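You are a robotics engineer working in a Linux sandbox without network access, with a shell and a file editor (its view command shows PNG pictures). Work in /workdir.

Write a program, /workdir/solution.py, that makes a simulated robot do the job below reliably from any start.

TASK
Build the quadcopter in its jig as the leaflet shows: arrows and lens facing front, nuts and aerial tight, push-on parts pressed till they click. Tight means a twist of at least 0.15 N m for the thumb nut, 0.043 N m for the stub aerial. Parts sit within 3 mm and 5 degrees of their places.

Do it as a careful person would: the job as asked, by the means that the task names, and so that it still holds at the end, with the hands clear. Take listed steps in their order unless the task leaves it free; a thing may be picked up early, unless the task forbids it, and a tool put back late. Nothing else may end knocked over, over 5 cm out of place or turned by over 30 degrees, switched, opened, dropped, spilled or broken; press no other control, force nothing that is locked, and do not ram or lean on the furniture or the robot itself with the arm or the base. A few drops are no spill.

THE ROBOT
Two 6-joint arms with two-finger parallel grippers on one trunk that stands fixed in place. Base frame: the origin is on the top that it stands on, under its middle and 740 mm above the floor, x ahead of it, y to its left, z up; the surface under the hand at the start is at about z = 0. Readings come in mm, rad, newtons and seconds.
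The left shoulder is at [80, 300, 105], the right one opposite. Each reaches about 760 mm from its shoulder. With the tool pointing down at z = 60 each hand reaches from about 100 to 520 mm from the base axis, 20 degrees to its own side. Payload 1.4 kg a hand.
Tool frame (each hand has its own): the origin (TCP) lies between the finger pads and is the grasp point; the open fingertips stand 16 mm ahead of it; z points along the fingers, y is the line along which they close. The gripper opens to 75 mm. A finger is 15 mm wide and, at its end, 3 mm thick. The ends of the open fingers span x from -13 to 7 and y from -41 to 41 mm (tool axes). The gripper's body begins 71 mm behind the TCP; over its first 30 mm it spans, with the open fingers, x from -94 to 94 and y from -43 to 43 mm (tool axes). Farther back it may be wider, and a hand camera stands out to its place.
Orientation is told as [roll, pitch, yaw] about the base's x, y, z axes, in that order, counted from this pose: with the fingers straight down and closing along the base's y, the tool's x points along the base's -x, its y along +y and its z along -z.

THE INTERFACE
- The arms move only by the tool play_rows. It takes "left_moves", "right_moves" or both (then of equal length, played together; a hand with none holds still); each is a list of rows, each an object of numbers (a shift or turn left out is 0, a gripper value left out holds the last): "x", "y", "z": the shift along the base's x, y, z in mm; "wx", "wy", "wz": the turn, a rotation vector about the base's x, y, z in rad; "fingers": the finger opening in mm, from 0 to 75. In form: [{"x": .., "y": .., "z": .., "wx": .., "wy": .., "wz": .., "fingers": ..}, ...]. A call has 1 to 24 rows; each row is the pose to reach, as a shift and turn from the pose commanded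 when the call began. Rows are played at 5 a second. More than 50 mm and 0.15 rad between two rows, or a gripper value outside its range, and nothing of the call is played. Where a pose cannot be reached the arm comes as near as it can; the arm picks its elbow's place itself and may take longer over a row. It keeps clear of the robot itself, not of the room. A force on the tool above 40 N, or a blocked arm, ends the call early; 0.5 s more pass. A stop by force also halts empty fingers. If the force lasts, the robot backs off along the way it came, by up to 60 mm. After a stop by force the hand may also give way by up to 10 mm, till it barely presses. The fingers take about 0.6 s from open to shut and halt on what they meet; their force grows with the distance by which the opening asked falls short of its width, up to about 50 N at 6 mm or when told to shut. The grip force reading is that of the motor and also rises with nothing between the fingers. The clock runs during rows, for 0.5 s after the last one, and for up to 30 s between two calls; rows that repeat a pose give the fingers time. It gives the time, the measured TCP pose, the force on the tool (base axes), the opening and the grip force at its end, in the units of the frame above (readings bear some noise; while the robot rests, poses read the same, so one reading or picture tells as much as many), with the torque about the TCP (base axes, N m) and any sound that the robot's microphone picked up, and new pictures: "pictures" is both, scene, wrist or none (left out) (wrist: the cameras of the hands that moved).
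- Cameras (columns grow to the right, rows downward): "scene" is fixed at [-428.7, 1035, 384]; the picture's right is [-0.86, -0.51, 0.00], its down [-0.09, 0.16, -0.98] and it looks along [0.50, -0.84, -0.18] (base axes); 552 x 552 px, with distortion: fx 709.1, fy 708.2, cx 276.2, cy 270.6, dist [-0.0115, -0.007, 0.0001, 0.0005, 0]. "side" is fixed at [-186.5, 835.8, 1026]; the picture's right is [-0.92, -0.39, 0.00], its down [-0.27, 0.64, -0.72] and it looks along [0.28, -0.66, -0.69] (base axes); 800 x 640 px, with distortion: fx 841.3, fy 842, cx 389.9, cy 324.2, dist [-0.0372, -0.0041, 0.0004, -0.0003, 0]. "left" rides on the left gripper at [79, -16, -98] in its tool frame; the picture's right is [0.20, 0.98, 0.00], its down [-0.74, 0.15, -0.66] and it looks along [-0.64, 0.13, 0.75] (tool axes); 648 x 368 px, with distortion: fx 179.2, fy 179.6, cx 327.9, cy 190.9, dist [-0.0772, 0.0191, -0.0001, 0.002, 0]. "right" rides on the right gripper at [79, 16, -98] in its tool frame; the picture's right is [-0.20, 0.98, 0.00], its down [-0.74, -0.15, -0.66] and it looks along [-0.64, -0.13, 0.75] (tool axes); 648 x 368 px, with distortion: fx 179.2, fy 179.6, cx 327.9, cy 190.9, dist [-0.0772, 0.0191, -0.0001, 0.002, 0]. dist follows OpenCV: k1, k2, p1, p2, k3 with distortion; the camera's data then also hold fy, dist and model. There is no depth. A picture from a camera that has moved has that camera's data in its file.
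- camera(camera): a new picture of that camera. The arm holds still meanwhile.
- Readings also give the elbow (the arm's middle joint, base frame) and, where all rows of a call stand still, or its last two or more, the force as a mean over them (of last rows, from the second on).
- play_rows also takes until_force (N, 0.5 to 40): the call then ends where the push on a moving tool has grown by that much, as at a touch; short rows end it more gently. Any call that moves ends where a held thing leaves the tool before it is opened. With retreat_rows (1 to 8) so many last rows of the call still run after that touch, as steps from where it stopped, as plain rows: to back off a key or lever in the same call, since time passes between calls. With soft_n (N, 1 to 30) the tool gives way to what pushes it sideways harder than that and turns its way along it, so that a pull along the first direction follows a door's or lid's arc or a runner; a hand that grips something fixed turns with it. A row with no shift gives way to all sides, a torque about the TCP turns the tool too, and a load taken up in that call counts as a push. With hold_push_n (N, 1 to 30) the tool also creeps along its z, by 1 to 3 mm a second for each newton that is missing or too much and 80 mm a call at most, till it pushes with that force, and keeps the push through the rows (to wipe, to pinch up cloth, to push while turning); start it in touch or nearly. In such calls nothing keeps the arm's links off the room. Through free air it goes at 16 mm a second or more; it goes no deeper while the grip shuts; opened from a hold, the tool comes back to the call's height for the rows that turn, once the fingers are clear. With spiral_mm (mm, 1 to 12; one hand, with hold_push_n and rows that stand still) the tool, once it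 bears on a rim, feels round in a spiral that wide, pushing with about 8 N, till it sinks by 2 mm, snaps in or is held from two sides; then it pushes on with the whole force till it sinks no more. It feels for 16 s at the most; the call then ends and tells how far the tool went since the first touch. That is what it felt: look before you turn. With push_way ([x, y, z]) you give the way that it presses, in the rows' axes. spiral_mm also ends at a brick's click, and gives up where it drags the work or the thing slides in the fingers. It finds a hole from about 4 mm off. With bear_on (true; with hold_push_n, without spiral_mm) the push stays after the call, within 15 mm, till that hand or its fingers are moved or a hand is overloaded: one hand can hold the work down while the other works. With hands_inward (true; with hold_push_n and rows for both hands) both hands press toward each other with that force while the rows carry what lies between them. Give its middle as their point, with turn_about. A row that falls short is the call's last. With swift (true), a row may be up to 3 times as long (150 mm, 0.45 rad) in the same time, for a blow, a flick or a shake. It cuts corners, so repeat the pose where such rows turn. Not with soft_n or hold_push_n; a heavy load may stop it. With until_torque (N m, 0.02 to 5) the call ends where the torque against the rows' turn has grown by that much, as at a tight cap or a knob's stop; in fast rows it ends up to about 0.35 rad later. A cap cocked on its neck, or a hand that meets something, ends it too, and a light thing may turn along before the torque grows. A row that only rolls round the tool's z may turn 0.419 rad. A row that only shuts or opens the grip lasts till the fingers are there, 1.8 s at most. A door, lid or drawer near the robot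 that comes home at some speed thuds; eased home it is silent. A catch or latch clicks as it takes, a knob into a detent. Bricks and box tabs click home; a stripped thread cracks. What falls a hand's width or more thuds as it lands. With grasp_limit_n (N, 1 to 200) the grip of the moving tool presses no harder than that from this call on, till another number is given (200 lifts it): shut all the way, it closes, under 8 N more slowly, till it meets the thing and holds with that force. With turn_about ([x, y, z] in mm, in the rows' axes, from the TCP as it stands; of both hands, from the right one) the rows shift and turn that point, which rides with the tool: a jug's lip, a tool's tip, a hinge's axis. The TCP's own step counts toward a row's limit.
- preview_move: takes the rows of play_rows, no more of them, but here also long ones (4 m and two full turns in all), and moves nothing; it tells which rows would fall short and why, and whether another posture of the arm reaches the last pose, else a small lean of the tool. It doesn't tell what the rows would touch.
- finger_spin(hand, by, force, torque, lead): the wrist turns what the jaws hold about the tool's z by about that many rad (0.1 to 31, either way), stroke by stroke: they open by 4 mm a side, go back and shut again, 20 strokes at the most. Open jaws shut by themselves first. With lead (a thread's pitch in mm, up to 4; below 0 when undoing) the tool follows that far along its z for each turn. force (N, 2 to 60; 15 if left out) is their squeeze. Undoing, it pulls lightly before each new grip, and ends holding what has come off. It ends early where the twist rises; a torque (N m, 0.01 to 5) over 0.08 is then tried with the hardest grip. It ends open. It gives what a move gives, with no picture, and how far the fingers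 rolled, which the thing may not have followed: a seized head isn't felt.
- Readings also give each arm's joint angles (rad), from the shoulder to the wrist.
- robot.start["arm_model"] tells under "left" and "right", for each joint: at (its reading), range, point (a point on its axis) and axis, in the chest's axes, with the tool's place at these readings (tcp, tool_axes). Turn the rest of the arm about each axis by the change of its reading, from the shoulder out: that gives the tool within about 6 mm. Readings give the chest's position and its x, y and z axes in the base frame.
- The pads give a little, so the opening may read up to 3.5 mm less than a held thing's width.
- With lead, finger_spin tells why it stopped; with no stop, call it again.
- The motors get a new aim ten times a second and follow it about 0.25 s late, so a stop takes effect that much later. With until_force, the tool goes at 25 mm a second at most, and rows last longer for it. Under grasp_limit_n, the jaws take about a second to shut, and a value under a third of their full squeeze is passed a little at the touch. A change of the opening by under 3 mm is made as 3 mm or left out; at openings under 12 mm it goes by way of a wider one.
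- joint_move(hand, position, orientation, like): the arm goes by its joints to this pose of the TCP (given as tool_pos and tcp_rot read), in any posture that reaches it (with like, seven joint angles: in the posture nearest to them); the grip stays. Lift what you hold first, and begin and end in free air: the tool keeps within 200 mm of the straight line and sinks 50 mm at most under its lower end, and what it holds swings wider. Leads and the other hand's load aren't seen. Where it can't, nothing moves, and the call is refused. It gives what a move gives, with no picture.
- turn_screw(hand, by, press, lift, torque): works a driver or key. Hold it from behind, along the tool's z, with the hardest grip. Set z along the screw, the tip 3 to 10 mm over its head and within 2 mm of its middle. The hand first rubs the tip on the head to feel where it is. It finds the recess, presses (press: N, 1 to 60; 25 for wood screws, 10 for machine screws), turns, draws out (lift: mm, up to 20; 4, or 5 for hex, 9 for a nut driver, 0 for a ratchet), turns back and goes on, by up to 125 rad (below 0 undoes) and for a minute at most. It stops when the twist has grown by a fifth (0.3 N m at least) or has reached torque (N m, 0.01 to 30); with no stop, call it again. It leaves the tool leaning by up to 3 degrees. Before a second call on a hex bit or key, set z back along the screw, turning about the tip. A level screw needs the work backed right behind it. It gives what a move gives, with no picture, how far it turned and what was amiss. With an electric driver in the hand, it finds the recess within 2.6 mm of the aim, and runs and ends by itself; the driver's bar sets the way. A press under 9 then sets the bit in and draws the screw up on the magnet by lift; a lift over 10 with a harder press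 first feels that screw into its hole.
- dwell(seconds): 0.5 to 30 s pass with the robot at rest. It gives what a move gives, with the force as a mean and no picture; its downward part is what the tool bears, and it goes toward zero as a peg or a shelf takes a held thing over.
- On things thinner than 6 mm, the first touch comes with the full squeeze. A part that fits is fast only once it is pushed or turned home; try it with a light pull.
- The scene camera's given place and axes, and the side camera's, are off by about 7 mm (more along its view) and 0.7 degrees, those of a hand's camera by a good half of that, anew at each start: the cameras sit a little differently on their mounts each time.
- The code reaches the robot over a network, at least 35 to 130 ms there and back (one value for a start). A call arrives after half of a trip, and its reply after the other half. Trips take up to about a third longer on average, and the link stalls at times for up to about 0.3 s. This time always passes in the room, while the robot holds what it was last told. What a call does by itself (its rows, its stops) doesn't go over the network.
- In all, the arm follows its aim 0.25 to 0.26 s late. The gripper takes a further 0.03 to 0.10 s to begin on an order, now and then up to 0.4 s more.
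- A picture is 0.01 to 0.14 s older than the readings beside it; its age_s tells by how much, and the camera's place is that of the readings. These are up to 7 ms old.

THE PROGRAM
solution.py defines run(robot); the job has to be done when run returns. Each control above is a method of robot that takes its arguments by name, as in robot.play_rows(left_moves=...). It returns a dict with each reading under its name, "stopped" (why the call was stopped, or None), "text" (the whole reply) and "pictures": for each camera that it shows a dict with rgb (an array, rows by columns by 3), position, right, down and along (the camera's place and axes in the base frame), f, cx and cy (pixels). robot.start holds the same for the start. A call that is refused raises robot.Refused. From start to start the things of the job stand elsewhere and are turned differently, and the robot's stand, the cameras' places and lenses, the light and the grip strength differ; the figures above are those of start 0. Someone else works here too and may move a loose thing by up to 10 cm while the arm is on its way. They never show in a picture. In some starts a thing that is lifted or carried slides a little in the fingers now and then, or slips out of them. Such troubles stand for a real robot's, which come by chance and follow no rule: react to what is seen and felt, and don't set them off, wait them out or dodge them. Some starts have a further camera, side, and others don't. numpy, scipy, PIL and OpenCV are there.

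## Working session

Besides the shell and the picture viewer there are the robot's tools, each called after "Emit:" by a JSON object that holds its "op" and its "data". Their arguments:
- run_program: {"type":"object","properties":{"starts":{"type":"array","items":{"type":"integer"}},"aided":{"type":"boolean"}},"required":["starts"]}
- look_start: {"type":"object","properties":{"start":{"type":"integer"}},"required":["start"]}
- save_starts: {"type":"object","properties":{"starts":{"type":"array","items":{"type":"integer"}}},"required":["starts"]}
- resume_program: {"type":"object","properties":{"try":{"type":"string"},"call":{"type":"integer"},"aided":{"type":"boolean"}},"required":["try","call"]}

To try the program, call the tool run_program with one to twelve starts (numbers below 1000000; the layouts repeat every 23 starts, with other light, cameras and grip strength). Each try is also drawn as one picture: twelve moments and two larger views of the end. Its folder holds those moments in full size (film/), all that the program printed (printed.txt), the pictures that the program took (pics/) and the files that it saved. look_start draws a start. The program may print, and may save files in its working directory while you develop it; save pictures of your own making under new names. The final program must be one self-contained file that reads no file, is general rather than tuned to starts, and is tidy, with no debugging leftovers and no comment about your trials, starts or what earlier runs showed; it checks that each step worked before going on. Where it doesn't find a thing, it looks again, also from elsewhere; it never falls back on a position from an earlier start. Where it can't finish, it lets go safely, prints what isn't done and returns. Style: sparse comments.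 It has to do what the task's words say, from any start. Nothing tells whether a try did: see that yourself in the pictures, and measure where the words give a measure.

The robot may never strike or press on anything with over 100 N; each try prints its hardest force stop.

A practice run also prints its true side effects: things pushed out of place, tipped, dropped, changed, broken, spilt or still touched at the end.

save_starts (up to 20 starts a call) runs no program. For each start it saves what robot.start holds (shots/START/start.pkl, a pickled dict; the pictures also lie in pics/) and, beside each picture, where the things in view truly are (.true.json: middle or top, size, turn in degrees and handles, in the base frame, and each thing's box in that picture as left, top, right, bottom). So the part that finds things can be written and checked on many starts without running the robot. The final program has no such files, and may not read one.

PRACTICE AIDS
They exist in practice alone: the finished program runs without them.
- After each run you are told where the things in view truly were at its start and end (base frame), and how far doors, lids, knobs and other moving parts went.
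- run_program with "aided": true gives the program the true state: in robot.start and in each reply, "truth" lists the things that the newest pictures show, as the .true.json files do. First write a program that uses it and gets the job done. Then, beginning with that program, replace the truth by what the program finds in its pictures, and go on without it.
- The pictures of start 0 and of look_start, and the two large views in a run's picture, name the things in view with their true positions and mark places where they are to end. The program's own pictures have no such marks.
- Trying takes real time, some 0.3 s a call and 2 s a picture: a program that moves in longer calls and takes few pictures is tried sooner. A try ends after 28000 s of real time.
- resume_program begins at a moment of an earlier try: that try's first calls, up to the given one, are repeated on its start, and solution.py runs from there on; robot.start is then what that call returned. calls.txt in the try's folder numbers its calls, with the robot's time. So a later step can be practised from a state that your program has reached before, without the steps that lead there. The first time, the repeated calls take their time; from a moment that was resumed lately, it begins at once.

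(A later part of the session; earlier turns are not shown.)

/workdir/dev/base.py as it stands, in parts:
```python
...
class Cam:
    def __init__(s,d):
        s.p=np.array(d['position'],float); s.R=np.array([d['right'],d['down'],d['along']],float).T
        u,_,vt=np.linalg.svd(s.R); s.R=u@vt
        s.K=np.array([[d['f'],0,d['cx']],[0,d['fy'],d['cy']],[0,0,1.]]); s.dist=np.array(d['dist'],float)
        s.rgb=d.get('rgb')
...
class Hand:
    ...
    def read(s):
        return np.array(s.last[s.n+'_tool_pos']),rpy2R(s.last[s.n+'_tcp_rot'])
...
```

View /workdir/pics/a.png

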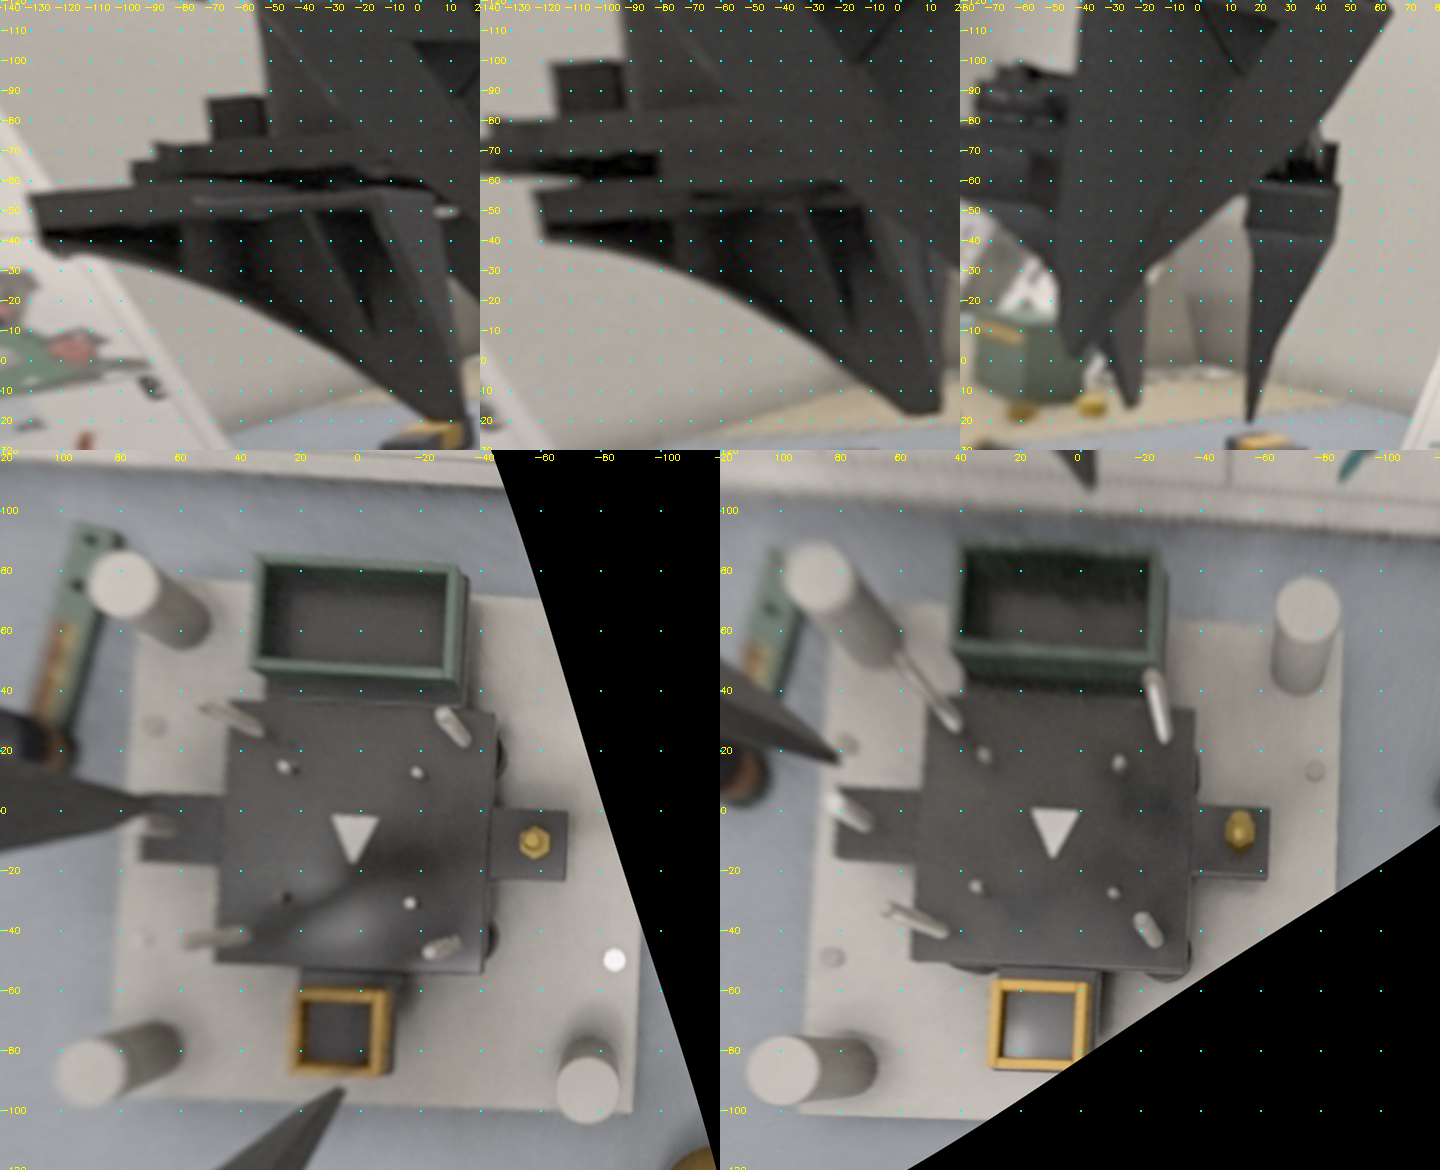

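```bash
mkdir -p /workdir/src; cd /workdir; cat > src/a_geom.py <<'EOF'
"""Builds the quadcopter in its jig, guided by shape models fitted to the hand cameras' pictures."""
import itertools

import cv2
import numpy as np
from scipy.spatial import ConvexHull
from scipy.spatial.transform import Rotation

PI = np.pi
DEG = PI / 180
UP = np.array([0., 0., 1.])
DOWN = np.diag([-1., 1., -1.])


# ---------------------------------------------------------------- poses

def rot(v):
    return cv2.Rodrigues(np.array(v, float))[0]


def rotvec(R):
    return Rotation.from_matrix(R[:3, :3]).as_rotvec()


def rx(a):
    return rot([a, 0, 0])


def ry(a):
    return rot([0, a, 0])


def rz(a):
    return rot([0, 0, a])


def pose(p=(0, 0, 0), R=None):
    T = np.eye(4)
    T[:3, 3] = p
    if R is not None:
        T[:3, :3] = R
    return T


def inv(T):
    return pose(-T[:3, 3] @ T[:3, :3], T[:3, :3].T)


def apply(T, points):
    return np.asarray(points, float) @ T[:3, :3].T + T[:3, 3]


def nudged(T, step):
    """T shifted by step[:3] and turned about its own origin by step[3:], both in the outer axes."""
    return pose(T[:3, 3] + step[:3], rot(step[3:]) @ T[:3, :3])


def gap_between(A, B):
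    """The step that takes B to A."""
    return np.r_[A[:3, 3] - B[:3, 3], rotvec(A[:3, :3] @ B[:3, :3].T)]


def shifted(T, shift):
    return pose(T[:3, 3] + shift, T[:3, :3])


def heading(T):
    return np.arctan2(T[1, 0], T[0, 0])


def wrap(a, period=2 * PI):
    return (a + period / 2) % period - period / 2


def norm(v):
    return np.linalg.norm(v, axis=-1)


def unit(v):
    return v / np.maximum(norm(v), 1e-9)[..., None]

EOF
cat > src/b_vision.py <<'EOF'

# ---------------------------------------------------------------- shape models

class Solid:
    """A convex piece of a model. Its colour is that of an upward face when the table looks like TABLE."""

    def __init__(self, points, colour, trust=1.0):
        self.points = np.array(points, float)
        self.colour, self.trust = np.array(colour, float), trust

    def moved(self, T):
        return Solid(apply(T, self.points), self.colour, self.trust)


def box(x, y, z, colour, trust=1.0):
    return Solid(list(itertools.product(x, y, z)), colour, trust)


def slab(outline, z, colour, trust=1.0):
    return Solid([(x, y, h) for x, y in outline for h in z], colour, trust)


def lathe(profile, colour, at=(0, 0), trust=1.0, sides=None):
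    """A convex body of revolution; profile lists (radius, height)."""
    widest = max(r for r, _ in profile)
    n = sides or (12 if widest < 4.2 else 20 if widest < 9.2 else 32)
    a = np.arange(n) * 2 * PI / n
    grow = 1 if sides else 1 + (PI / n) ** 2 / 3
    return Solid([(at[0] + r * grow * c, at[1] + r * grow * s, z) for r, z in profile
                  for c, s in zip(np.cos(a), np.sin(a))], colour, trust)


def rod(r, z, colour, at=(0, 0), trust=1.0):
    return lathe([(r, z[0]), (r, z[1])], colour, at, trust)


def spot(r, z, colour, at=(0, 0), trust=1.0):
    return rod(r, (z - 0.06, z + 0.06), colour, at, trust)


class Model:
    """Solids, with sample points along their edges."""

    def __init__(self, solids, spacing=2.0):
        self.solids = solids
        self.corners = np.vstack([s.points for s in solids])
        self.planes, samples, base = [], [], 0
        for k, s in enumerate(solids):
            hull = ConvexHull(s.points)
            eq = hull.equations
            self.planes.append(eq[np.unique(eq.round(5), axis=0, return_index=True)[1]])
            for f, (tri, around) in enumerate(zip(hull.simplices, hull.neighbors)):
                for c, g in enumerate(around):
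                    i, j = tri[c - 1], tri[c - 2]
                    length = norm(s.points[i] - s.points[j])
                    if g < f or eq[f, :3] @ eq[g, :3] > 0.9999 or length < 0.5 or not s.trust:
                        continue
                    n = max(1, round(length / spacing))
                    samples += [(k, base + i, base + j, (m + 0.5) / n, length / n, *eq[f, :3], *eq[g, :3])
                                for m in range(n)]
            base += len(s.points)
        samples = np.array(samples).reshape(-1, 11)
        self.owner, self.first, self.second = samples[:, :3].astype(int).T
        self.share, self.length = samples[:, 3], samples[:, 4]
        self.face_a, self.face_b = samples[:, 5:8], samples[:, 8:]
        along = self.corners[self.second] - self.corners[self.first]
        self.points = self.corners[self.first] + along * self.share[:, None]
        self.along = unit(along)
        self.sharp = (self.face_a * self.face_b).sum(1) < 0.6
        self.centres = np.array([(s.points.min(0) + s.points.max(0)) / 2 for s in solids])
        self.radii = np.array([norm(s.points - c).max() for s, c in zip(solids, self.centres)])
        self.colours = np.array([s.colour for s in solids])
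        self.trust = np.array([s.trust for s in solids])

    def cast(self, eye, rays, depth):
        """For rays that meet the model nearer than depth (which is updated): the solid and its normal."""
        solid, normal = np.full(len(rays), -1), np.zeros((len(rays), 3))
        to = self.centres - eye
        near = (to ** 2).sum(1)[:, None] - np.maximum(to @ rays.T, 0) ** 2 < self.radii[:, None] ** 2
        for k in np.flatnonzero(near.any(1)):
            idx, eq = np.flatnonzero(near[k]), self.planes[k]
            slope = rays[idx] @ eq[:, :3].T + 1e-12
            t = -(eq[:, :3] @ eye + eq[:, 3]) / slope
            entry = np.where(slope < 0, t, -np.inf)
            face, t_in = entry.argmax(1), entry.max(1)
            hit = (t_in > 0) & (t_in < np.where(slope > 0, t, np.inf).min(1)) & (t_in < depth[idx])
            idx = idx[hit]
            depth[idx], solid[idx], normal[idx] = t_in[hit], k, eq[face[hit], :3]
        return solid, normal


class Body:
    """A model at a pose. spread is None for a known pose, else the prior's 6 x 6 covariance."""

    def __init__(self, model, T, spread=None, tracked=True):
        self.model, self.T, self.spread, self.tracked = model, T, spread, tracked
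        self.support = 0.0


def spread_of(shift, turn, R=np.eye(3)):
    """Covariance from standard deviations (mm, degrees) along the axes R."""
    S = np.zeros((6, 6))
    S[:3, :3] = R @ np.diag(np.ones(3) * np.square(shift)) @ R.T
    S[3:, 3:] = R @ np.diag(np.ones(3) * np.square(np.multiply(turn, DEG))) @ R.T
    return S


# ---------------------------------------------------------------- pictures

TABLE = np.array([135., 143., 160.])


class View:
    """A picture with its camera's pose T, scaled so that the table has its usual colour."""

    def __init__(self, picture, T=None, gain=None):
        u, _, vt = np.linalg.svd(np.array([picture['right'], picture['down'], picture['along']], float).T)
        self.told = pose(picture['position'], u @ vt)
        self.T = self.told if T is None else T
        self.spread = None
        self.riders = []
        self.focal = np.array([picture['f'], picture.get('fy', picture['f'])])
        self.centre = np.array([picture['cx'], picture['cy']])
        self.dist = np.array(picture.get('dist', np.zeros(5)), float)
        self.raw = np.asarray(picture['rgb'], np.float32)
        self.image = self.raw if gain is None else self.raw * np.float32(gain)
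        self.size = np.array(self.raw.shape[1::-1])

    def pixels(self, local):
        z = np.maximum(local[..., 2], 1e-3)
        x, y = np.clip(local[..., 0] / z, -4, 4), np.clip(local[..., 1] / z, -4, 4)
        k1, k2, p1, p2, k3 = self.dist
        r2 = x * x + y * y
        g = 1 + r2 * (k1 + r2 * (k2 + r2 * k3))
        return np.stack([x * g + 2 * p1 * x * y + p2 * (r2 + 2 * x * x),
                         y * g + 2 * p2 * x * y + p1 * (r2 + 2 * y * y)], -1) * self.focal + self.centre

    def project(self, points):
        return self.pixels((points - self.T[:3, 3]) @ self.T[:3, :3])

    def rays(self, uv):
        K = np.array([[self.focal[0], 0, self.centre[0]], [0, self.focal[1], self.centre[1]], [0, 0, 1]])
        flat = cv2.undistortPointsIter(np.array(uv, float).reshape(-1, 1, 2), K, self.dist, None, None,
                                       (cv2.TERM_CRITERIA_COUNT, 20, 0)).reshape(-1, 2)
        return unit(np.c_[flat, np.ones(len(flat))]) @ self.T[:3, :3].T

    def on_plane(self, uv, z):
        rays = self.rays(uv)
        return self.T[:3, 3] + rays * ((z - self.T[2, 3]) / np.minimum(rays[:, 2], -0.02))[:, None]

    def inside(self, uv, border=3):
        return ((uv > border) & (uv < self.size - 1 - border)).all(-1)

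    def sample(self, uv, image=None):
        image = self.image if image is None else image
        flat = np.asarray(uv, np.float32).reshape(-1, 2)
        grid = np.zeros((len(flat) // 512 + 1, 512, 2), np.float32)
        grid.reshape(-1, 2)[:len(flat)] = flat
        got = cv2.remap(image, grid, None, cv2.INTER_LINEAR, borderMode=cv2.BORDER_REPLICATE)
        return got.reshape(-1, *image.shape[2:])[:len(flat)].reshape(*uv.shape[:-1], *image.shape[2:])

    def with_riders(self, bodies):
        return bodies + [Body(m, self.T @ T, tracked=False) for m, T in self.riders]

    def trace(self, bodies, rays):
        """Per ray: the body and solid that it meets (-1: none), the distance and the expected colour."""
        depth = np.full(len(rays), 1e5)
        which, solid = np.full(len(rays), -1), np.full(len(rays), -1)
        colour = np.tile(TABLE, (len(rays), 1))
        for b, body in enumerate(bodies):
            R = body.T[:3, :3]
            s, normal = body.model.cast((self.T[:3, 3] - body.T[:3, 3]) @ R, rays @ R, depth)
            hit = s >= 0
            which[hit], solid[hit] = b, s[hit]
            shade = 0.66 + 0.34 * np.maximum(normal[hit] @ R[2], -0.3)
            colour[hit] = body.model.colours[s[hit]] * shade[:, None]
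        return which, solid, depth, colour


class Edges:
    """The edge points of the tracked bodies that a view should show."""

    def __init__(self, view, bodies):
        eye, found = view.T[:3, 3], []
        for b, body in enumerate(bodies):
            if not body.tracked:
                continue
            m = body.model
            to_eye = (eye - body.T[:3, 3]) @ body.T[:3, :3] - m.points
            a, c = (to_eye * m.face_a).sum(1) > 0, (to_eye * m.face_b).sum(1) > 0
            idx = np.flatnonzero((a != c) | (a & m.sharp))
            found.append(np.c_[np.full(len(idx), b), idx, m.owner[idx], m.points[idx], apply(body.T, m.points[idx]),
                               m.along[idx] @ body.T[:3, :3].T, m.length[idx], m.trust[m.owner[idx]]])
        rows = np.vstack(found)
        rows = rows[view.inside(view.project(rows[:, 6:9]), 4)]
        body, index, owner = rows[:, :3].astype(int).T
        world, along = rows[:, 6:9], rows[:, 9:12]
        uv = view.project(world)
        tangent = (view.project(world + 0.1 * along) - uv) * 10
        normal = unit(tangent) @ np.array([[0., 1.], [-1., 0.]])
        distance = norm(world - eye)
        side = unit(np.cross(world - eye, along))
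        side *= np.sign(((view.project(world + 0.1 * side) - uv) * normal).sum(1))[:, None]
        side *= 0.7 * distance[:, None] / view.focal[0]
        rays = unit(np.vstack([world - side, world + side]) - eye)
        which, solid, depth, colour = (a.reshape(2, len(uv), *a.shape[1:])
                                       for a in view.trace(view.with_riders(bodies), rays))
        own = (which == body) & (solid == owner)
        covered = ~own & (depth < distance - 2.5)
        change = colour[1] - colour[0]
        keep = own.any(0) & ~covered.any(0) & (norm(change) > 22)
        self.body, self.index, self.local = body[keep], index[keep], rows[keep, 3:6]
        self.uv, self.normal, self.change = uv[keep], normal[keep], change[keep]
        self.sides, self.behind = colour[:, keep], which[:, keep]
        self.weight = (np.minimum(norm(tangent) * rows[:, 12], 4) / 3 * rows[:, 13])[keep]

    def response(self, view, uv):
        """How much the picture looks like each edge at the given pixels (n, k, 2): 0 to about 1."""
        n = self.normal[:, None]
        t = n @ np.array([[0., -0.6], [0.6, 0.]])
        before = (view.sample(uv - n + t) + view.sample(uv - n - t)) / 2
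        after = (view.sample(uv + n + t) + view.sample(uv + n - t)) / 2
        step = after - before
        rise = (step * unit(self.change)[:, None]).sum(-1)
        match = np.maximum(rise, 0) / (norm(step) + 2)
        return rise, match ** 2 * np.tanh(np.maximum(rise, 0) / (0.3 * norm(self.change)[:, None] + 6))

    def search(self, view, reach):
        """Finds each edge along its normal, within reach pixels."""
        offsets = np.arange(-reach - 0.5, reach + 0.6, 0.5)
        rise, score = self.response(view, self.uv[:, None] + offsets[:, None] * self.normal[:, None])
        peak = (rise[:, 1:-1] >= rise[:, :-2]) & (rise[:, 1:-1] > rise[:, 2:])
        k = (score[:, 1:-1] * peak * np.exp(-0.7 * (offsets[1:-1] / reach) ** 2)).argmax(1)
        n = np.arange(len(k))
        lo, mid, hi = rise[n, k], rise[n, k + 1], rise[n, k + 2]
        self.offset = offsets[k + 1] + 0.25 * np.clip((hi - lo) / np.maximum(2 * mid - lo - hi, 1e-3), -1, 1)
        self.score = score[n, k + 1] * peak[n, k]
        self.seen = self.uv + self.offset[:, None] * self.normal

    def best_shift(self, view, reach, mask=None):
        """The shift of the whole outline in the picture that suits it best."""
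        mask = np.ones(len(self.uv), bool) if mask is None else mask
        steps = np.arange(-reach, reach + 0.1, 1.0 if reach < 9 else 1.5)
        shifts = np.array(list(itertools.product(steps, steps)))
        some = self.subset(np.flatnonzero(mask)[::max(1, mask.sum() // 350)])
        total = some.weight @ some.response(view, some.uv[:, None] + shifts)[1] / max(some.weight.sum(), 1e-6)
        k = (total * np.exp(-0.15 * (norm(shifts) / reach) ** 2)).argmax()
        return shifts[k], total[k]

    def subset(self, idx):
        part = object.__new__(Edges)
        part.uv, part.normal, part.change, part.weight = (self.uv[idx], self.normal[idx], self.change[idx],
                                                          self.weight[idx])
        return part

    def residuals(self, view, bodies):
        """Edge distances in pixels, with the world points and the distances' slopes by them."""
        Ts = np.array([b.T for b in bodies])[self.body]
        world = np.einsum('nij,nj->ni', Ts[:, :3, :3], self.local) + Ts[:, :3, 3]
        uv = view.project(world[:, None] + np.vstack([np.zeros(3), 0.05 * np.eye(3)]))
        slope = ((uv[:, 1:] - uv[:, :1]) * self.normal[:, None]).sum(-1) / 0.05
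        return ((self.seen - uv[:, 0]) * self.normal).sum(1), world, slope


EDGE_NOISE = 1.0


def fit(views, bodies, reaches=(5, 3, 2), coarse=0):
    """Moves the views and bodies that have a spread until the models' edges lie on the pictures' edges.

    Leaves in each body the share of its outline that was found (support) and its length in pixels (extent),
    and in each free item its covariance (doubt).
    """
    free = [item for item in views + bodies if item.spread is not None]
    slot = {id(item): slice(6 * k, 6 * k + 6) for k, item in enumerate(free)}
    priors = [(item.T, np.linalg.inv(item.spread)) for item in free]
    H = np.eye(6 * len(free))
    for stage, reach in enumerate(((0,) if coarse else ()) + tuple(reaches)):
        edges = [Edges(view, bodies) for view in views]
        for view, e in zip(views, edges):
            if not reach:
                e.seen, e.score = e.uv.copy(), np.ones(len(e.uv))
                for b in np.unique(e.body):
                    if view.spread is not None or bodies[b].spread is not None:
                        e.seen[e.body == b] += e.best_shift(view, coarse, e.body == b)[0]
            elif len(e.uv):
                e.search(view, reach)
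            else:
                e.seen, e.score = e.uv, np.zeros(0)
        for it in range(4 if free else 0):
            H, g = np.zeros((6 * len(free),) * 2), np.zeros(6 * len(free))
            for item, (T0, info) in zip(free, priors):
                s = slot[id(item)]
                H[s, s] += info
                g[s] += info @ gap_between(T0, item.T)
            for view, e in zip(views, edges):
                r, world, slope = e.residuals(view, bodies)
                J = np.zeros((len(r), len(g)))
                if view.spread is not None:
                    J[:, slot[id(view)]] = -np.c_[slope, np.cross(world - view.T[:3, 3], slope)]
                for b, body in enumerate(bodies):
                    if body.spread is not None:
                        m = e.body == b
                        J[m, slot[id(body)]] = np.c_[slope[m], np.cross(world[m] - body.T[:3, 3], slope[m])]
                soft = max(reach * (0.6, 0.4, 0.3, 0.25)[it], 0.5) if reach else 30
                w = e.weight * e.score / (1 + (r / soft) ** 2) ** 2 / EDGE_NOISE ** 2
                if not reach:
                    w *= 0.1
                H += J.T @ (J * w[:, None])
                g += J.T @ (w * r)
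            step = np.linalg.solve(H, g)
            for item in free:
                item.T = nudged(item.T, step[slot[id(item)]])
    doubt = np.linalg.inv(H)
    for item in free:
        item.doubt = doubt[slot[id(item)], slot[id(item)]]
    found, extent = np.zeros(len(bodies)), np.zeros(len(bodies))
    for view, e in zip(views, edges):
        e.miss = e.residuals(view, bodies)[0]
        np.add.at(found, e.body, e.weight * np.minimum(e.score * 1.5, 1) * np.exp(-0.5 * (e.miss / 0.8) ** 2))
        np.add.at(extent, e.body, e.weight)
    for body, f, n in zip(bodies, found, extent):
        body.support, body.extent = f / max(n, 1e-6), 3 * n
    return edges

EOF
cat > dev/tools.py <<'EOF'
import pickle,json,glob,sys,time,os
np.set_printoptions(precision=2,suppress=True,linewidth=170)
def draw(view,e,scale=3,crop=None,gamma=0.8,pad=15):
    uv=e.uv if e is not None else np.zeros((0,2))
    if crop is None:
        if len(uv)==0: crop=(0,0,648,368)
        else:
            lo=np.maximum(uv.min(0)-pad,0).astype(int); hi=np.minimum(uv.max(0)+pad,view.size).astype(int); crop=(*lo,*hi)
    x0,y0,x1,y1=crop
    im=(255*np.clip(view.image[y0:y1,x0:x1]/255,0,1)**gamma).astype(np.uint8)
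    im=cv2.resize(im,None,fx=scale,fy=scale,interpolation=cv2.INTER_CUBIC)
    for k,p in enumerate(uv):
        q=(p-[x0,y0]+0.5)*scale-0.5
        good=hasattr(e,'miss') and e.score[k]>0.25 and abs(e.miss[k])<0.8
        cv2.circle(im,(int(q[0]*8),int(q[1]*8)),6,(0,255,0) if good else (255,0,255),-1,cv2.LINE_AA,3)
    return im[:,:,::-1].copy()
def montage(ims,cols,name='a',labels=None):
    h=max(i.shape[0] for i in ims); w=max(i.shape[1] for i in ims)
    W=np.zeros((((len(ims)+cols-1)//cols)*h,cols*w,3),np.uint8)
    for i,im in enumerate(ims):
        im=im.copy()
        if labels: cv2.putText(im,str(labels[i]),(3,12),0,0.42,(0,255,255),1)
        W[i//cols*h:i//cols*h+im.shape[0],i%cols*w:i%cols*w+im.shape[1]]=im
    cv2.imwrite('/workdir/pics/%s.png'%name,W)
def rectify(c,o,a,b,ra,rb,S,grid=10,gamma=0.7):
    A=np.arange(ra[0],ra[1],1/S*np.sign(ra[1]-ra[0])); B=np.arange(rb[0],rb[1],1/S*np.sign(rb[1]-rb[0]))
    P=np.array(o)+A[None,:,None]*np.array(a)+B[:,None,None]*np.array(b)
    uv=c.project(P).astype(np.float32)
    im=cv2.remap(c.image,uv[...,0],uv[...,1],cv2.INTER_CUBIC)
    im=(255*np.clip(im/255.,0,1)**gamma).astype(np.uint8)
    if grid:
        for v in range(int(np.ceil(min(ra)/grid))*grid,int(max(ra))+1,grid):
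            x=int(abs(v-ra[0])*S); cv2.putText(im,str(v),(x-6,10),0,0.3,(255,255,0),1)
            for w in range(int(np.ceil(min(rb)/grid))*grid,int(max(rb))+1,grid):
                y=int(abs(w-rb[0])*S)
                if x<im.shape[1] and y<im.shape[0]: im[y:y+2,x:x+2]=(0,255,255)
        for w in range(int(np.ceil(min(rb)/grid))*grid,int(max(rb))+1,grid): cv2.putText(im,str(w),(0,int(abs(w-rb[0])*S)+3),0,0.3,(255,255,0),1)
    return im[:,:,::-1].copy()
def fit_dims(make,D,keys,groups,reach=2,rounds=3,sig=3.0,verbose=True):
    """groups: list of (views,bodies); bodies[0] uses the model being measured."""
    D0=dict(D)
    for rd in range(rounds):
        M=Model(make(D))
        dP=[]
        for k in keys:
            D2=dict(D); D2[k]+=0.01
            c=np.vstack([s.points for s in make(D2)])
            dP.append((c[M.first]*(1-M.share[:,None])+c[M.second]*M.share[:,None]-M.points)/0.01)
        dP=np.array(dP)
        Hs=np.eye(len(keys))/sig**2; gs=np.array([D0[k]-D[k] for k in keys])/sig**2
        sup=[]
        for views,bodies in groups:
            bodies[0].model=M
            free=[i for i in views+bodies if i.spread is not None]
            for i in free:
                if not hasattr(i,'T0'): i.T0=i.T
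            es=fit(views,bodies,(reach,reach))
            sup.append(bodies[0].support)
            n=6*len(free); H=np.zeros((n+len(keys),)*2); g=np.zeros(n+len(keys))
            sl={id(i):slice(6*k,6*k+6) for k,i in enumerate(free)}
            for i in free:
                info=np.linalg.inv(i.spread); H[sl[id(i)],sl[id(i)]]+=info; g[sl[id(i)]]+=info@gap_between(i.T0,i.T)
            for v,e in zip(views,es):
                r,world,slope=e.residuals(v,bodies); J=np.zeros((len(r),len(g)))
                if v.spread is not None: J[:,sl[id(v)]]=-np.c_[slope,np.cross(world-v.T[:3,3],slope)]
                for b,body in enumerate(bodies):
                    m=e.body==b
                    if body.spread is not None: J[m,sl[id(body)]]=np.c_[slope[m],np.cross(world[m]-body.T[:3,3],slope[m])]
                m=e.body==0
                J[m,n:]=np.einsum('kni,ni->nk',dP[:,e.index[m]],slope[m]@bodies[0].T[:3,:3])
                w=e.weight*e.score/(1+(r/(0.6*reach))**2)**2
                H+=J.T@(J*w[:,None]); g+=J.T@(w*r)
            if n:
                X=np.linalg.solve(H[:n,:n],H[:n,n:]); Hs+=H[n:,n:]-H[n:,:n]@X; gs+=g[n:]-X.T@g[:n]
            else: Hs+=H; gs+=g
        st=np.linalg.solve(Hs,gs)
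        for k,s in zip(keys,st): D[k]+=float(np.clip(1.3*s,-2,2))
        if verbose: print('round',rd,'support %.3f'%np.mean(sup),'maxstep %.2f'%abs(st).max())
    sd=np.sqrt(np.diag(np.linalg.inv(Hs)))
    print(', '.join('%s=%.2f%s'%(k,D[k],'' if s<0.15 else '(%.1f)'%s) for k,s in zip(keys,sd)))
    return D
def colours(groups):
    acc={}
    for views,bodies in groups:
        for v in views:
            uv=v.project(apply(bodies[0].T,bodies[0].model.corners)); lo=np.maximum(uv.min(0),2); hi=np.minimum(uv.max(0),v.size-3)
            if (hi<=lo).any(): continue
            g=np.stack(np.meshgrid(np.arange(lo[0],hi[0]),np.arange(lo[1],hi[1])),-1)
            wh,so,de,col=v.trace(v.with_riders(bodies),v.rays(g.reshape(-1,2)))
            im=v.sample(g.reshape(-1,2))
            key=np.where(wh==0,so,-1).reshape(g.shape[:2]).astype(np.float32)
            core=(cv2.erode(key,np.ones((3,3)))==cv2.dilate(key,np.ones((3,3)))).ravel()&(wh==0)
            for s in np.unique(so[core]):
                m=core&(so==s); c0=bodies[0].model.colours[s]; sh=col[m].sum(1)/c0.sum()
                for nm,mm in (('top',sh>0.9),('side',sh<0.75)):
                    if mm.sum()>2: acc.setdefault((tuple(int(x) for x in c0),nm),[]).append(np.median(im[m][mm],0))
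    for k in sorted(acc): print(k,len(acc[k]),np.median(acc[k],0).round(),np.percentile(np.mean(acc[k],1),[10,90]).round())
EOF
cat > dev/jigdef.py <<'EOF'
GREY=(165,163,158); BLACK=(62,62,66); STEEL=(175,175,175); WHITE=(205,205,203); AMBER=(215,155,55); MOSS=(95,118,100); BRASS=(190,150,60); DARK=(30,30,32)
JD=dict(bx=88,by=88,bz=6,post=83,postr=10.5,postz=22,px=44,pz0=22,pz=25,stud=35.4,studr=2.4,studz=50,pin=21.9,pinr=1.8,pinz=28,
 ar0=7.5,ar1=-8.5,arw=7.5,cx0=-78,cx1=-50,cy=16,cw=3,cz=30,ctx=-78,cty=16.5,tx0=50,tx1=84,ty=33,tw=3,tz=35,ttx=84,tty=33,
 ax=60,aw=12,ae=72,ahex=5.5,ahz=28,asr=3,asz=36,gx=60,gr=3.5,gz=40,bolty=80,boltx=35,boltr=3.5,foot=32,footr=10,footz=14)
def frame(x0,x1,y,w,z,col):
    return [box((x0,x0+w),(-y,y),z,col),box((x1-w,x1),(-y,y),z,col),box((x0+w,x1-w),(-y,-y+w),z,col),box((x0+w,x1-w),(y-w,y),z,col)]
def mkjig(D):
    d=type('D',(),D); pz=(d.pz0,d.pz)
    S=[box((-d.bx,d.bx),(-d.by,d.by),(0,d.bz),GREY),box((-d.px,d.px),(-d.px,d.px),pz,BLACK),
       slab([(d.ar0,-d.arw),(d.ar0,d.arw),(d.ar1,0)],(d.pz,d.pz+0.2),WHITE),
       box((d.ctx,-d.px),(-d.cty,d.cty),pz,BLACK),box((d.px,d.ttx),(-d.tty,d.tty),pz,BLACK),
       box((-d.aw,d.aw),(-d.ae,-d.px),pz,BLACK),box((-d.aw,d.aw),(d.px,d.ae),pz,BLACK),
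       rod(d.ahex,(d.pz,d.ahz),BRASS,(0,-d.ax)),rod(d.asr,(d.ahz,d.asz),BRASS,(0,-d.ax)),rod(d.gr,(d.pz,d.gz),STEEL,(0,d.gx))]
    S+=frame(d.cx0,d.cx1,d.cy,d.cw,(d.pz,d.cz),AMBER)+frame(d.tx0,d.tx1,d.ty,d.tw,(d.pz,d.tz),MOSS)
    for a,b in itertools.product((-1,1),(-1,1)):
        S+=[rod(d.postr,(d.bz,d.postz),GREY,(a*d.post,b*d.post)),rod(d.studr,(d.pz,d.studz),STEEL,(a*d.stud,b*d.stud)),
            rod(d.pinr,(d.pz,d.pinz),STEEL,(a*d.pin,b*d.pin)),rod(d.footr,(d.bz,d.footz),DARK,(a*d.foot,b*d.foot),0.3)]
    return S
GRIP=(48,48,50)
def mkfinger(s):
    return [Solid([(x,s*y,z) for x,y,z in [(6,0,16),(-6,0,16),(6,3,16),(-6,3,16),(7,0,-45),(7,27,-45),(-65,0,-40),(-65,27,-42)]],GRIP),
            box((-94,7),(0,s*30),(-70,-43),GRIP,0)]
FING={s:Model(mkfinger(s)) for s in (-1,1)}
PALM=Model([box((-94,12),(-50,50),(-160,-62),GRIP,0)])
def mount(h):
    s=-1 if h=='left' else 1
    u,_,vt=np.linalg.svd(np.array([[-s*0.2,0.98,0],[-0.74,-s*0.15,-0.66],[-0.64,-s*0.13,0.75]]).T)
    return pose([79,16*s,-98],u@vt)
def riders(h,gap):
    C=inv(mount(h))
    return [(FING[s],C@pose([0,s*gap/2,0])) for s in (-1,1)]+[(PALM,C)]
EOF
cat > dev/t.py <<'EOF'
for f in ['src/a_geom.py','src/b_vision.py','dev/tools.py','dev/jigdef.py']: exec(open(f).read())
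L=[e for e in pickle.load(open('runs/005_start0/log.pkl','rb')) if e['tag']=='jig']
M=Model(mkjig(JD)); print(len(M.points))
J=pose([381,-81,0],rz(-0.04))
groups=[];ims=[]
t=time.time()
for e in L:
    v=View(e['pic']); v.riders=riders(e['hand'],75); v.spread=spread_of(8,3)
    b=[Body(M,J)]
    es=fit([v],b,(7,5,3,2),coarse=15); groups.append(([v],b))
    print('%.2f'%b[0].support,end=' ')
    ims.append(draw(v,es[0],1.6,(150,0,500,200)))
print(time.time()-t)
pickle.dump([g[0][0].T for g in groups],open('dev/jigT.pkl','wb'))
montage(ims[::4],3)
EOF
python3 dev/t.py
```

```text
5664
0.41 0.38 0.33 0.33 0.34 0.37 0.32 0.39 0.43 0.27 0.42 0.22 0.37 0.36 0.38 0.19 0.36 0.39 0.35 0.41 0.36 0.32 0.35 0.43 0.31 0.37 0.21 0.16 0.21 0.20 0.12 0.13 0.13 0.14 0.17 0.18 0.18 0.14 0.14 4.6692657470703125
```

```bash
cd /workdir; cat >> dev/t.py <<'EOF'
good=[g for g in groups if g[1][0].support>0.3]
D=dict(JD)
keys=[k for k in D if k not in ('px',)]
fit_dims(mkjig,D,keys,good,reach=4,rounds=4)
fit_dims(mkjig,D,keys,good,reach=2.5,rounds=4)
pickle.dump((D,[g[0][0].T for g in groups]),open('dev/jigT.pkl','wb'))
colours(good)
ims=[draw(groups[i][0][0],fit(*groups[i],(2,))[0],3,(190,0,460,170)) for i in (4,7,14,20)]
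montage(ims,2)
EOF
python3 dev/t.py
```

```text
5664
0.41 0.38 0.33 0.33 0.34 0.37 0.32 0.39 0.43 0.27 0.42 0.22 0.37 0.36 0.38 0.19 0.36 0.39 0.35 0.41 0.36 0.32 0.35 0.43 0.31 0.37 0.21 0.16 0.21 0.20 0.12 0.13 0.13 0.14 0.17 0.18 0.18 0.14 0.14 5.506604433059692
round 0 support 0.368 maxstep 3.80
round 1 support 0.473 maxstep 4.41
round 2 support 0.523 maxstep 3.48
round 3 support 0.545 maxstep 4.00
bx=91.67(0.2), by=90.67, bz=0.94(0.6), post=80.03, postr=10.87, postz=18.18(0.6), pz0=14.95(0.6), pz=18.45(0.6), stud=34.10, studr=2.09, studz=42.00(0.6), pin=21.03, pinr=1.36, pinz=22.90(0.6), ar0=6.94, ar1=-9.82(0.2), arw=7.78, cx0=-76.57, cx1=-49.51, cy=14.42, cw=2.95, cz=23.21(0.6), ctx=-77.60, cty=15.51, tx0=50.82, tx1=87.44, ty=31.60, tw=2.72, tz=27.00(0.6), ttx=88.90(0.9), tty=31.79, ax=60.06, aw=11.65, ae=69.70, ahex=4.51, ahz=24.41(0.6), asr=2.51, asz=30.83(0.6), gx=60.13, gr=2.85, gz=32.00(0.6), bolty=80.00(3.0), boltx=35.00(3.0), boltr=3.50(3.0), foot=33.67(0.2), footr=9.98(0.2), footz=12.91(2.4)
round 0 support 0.569 maxstep 2.03
round 1 support 0.598 maxstep 1.63
round 2 support 0.623 maxstep 1.74
round 3 support 0.673 maxstep 0.96
bx=97.71, by=97.77, bz=0.23, post=80.33, postr=10.84, postz=22.01, pz0=18.58, pz=22.27, stud=34.22, studr=2.19, studz=43.21, pin=21.07, pinr=1.45, pinz=26.76, ar0=6.94, ar1=-9.84(0.2), arw=7.82, cx0=-76.71, cx1=-49.65, cy=14.46, cw=2.96, cz=27.14, ctx=-77.96, cty=15.41, tx0=50.95, tx1=87.73, ty=31.70, tw=2.80, tz=29.99, ttx=90.04(0.2), tty=31.88, ax=60.28, aw=11.65, ae=69.88, ahex=4.61, ahz=28.42(0.2), asr=2.41, asz=34.97(0.2), gx=60.30, gr=2.93, gz=32.09(0.2), bolty=80.00(3.0), boltx=35.00(3.0), boltr=3.50(3.0), foot=34.17, footr=10.09, footz=18.27(0.3)
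((30, 30, 32), 'side') 48 [26. 25. 22.] [11. 39.]
((62, 62, 66), 'side') 81 [46. 43. 40.] [28. 61.]
((62, 62, 66), 'top') 115 [47. 46. 43.] [35. 60.]
((95, 118, 100), 'side') 88 [24. 29. 24.] [13. 57.]
((95, 118, 100), 'top') 83 [54. 60. 53.] [42. 74.]
((165, 163, 158), 'side') 70 [89. 84. 77.] [ 69. 100.]
((165, 163, 158), 'top') 95 [163. 157. 146.] [123. 180.]
((175, 175, 175), 'side') 165 [104.  98.  92.] [ 55. 166.]
((175, 175, 175), 'top') 110 [123. 117. 109.] [ 96. 183.]
((190, 150, 60), 'side') 44 [85. 64. 25.] [ 25. 120.]
((190, 150, 60), 'top') 37 [115.  90.  42.] [ 60. 111.]
((205, 205, 203), 'top') 23 [184. 177. 168.] [153. 208.]
((215, 155, 55), 'side') 86 [95. 66. 24.] [34. 84.]
((215, 155, 55), 'top') 90 [177. 132.  59.] [ 95. 143.]
```

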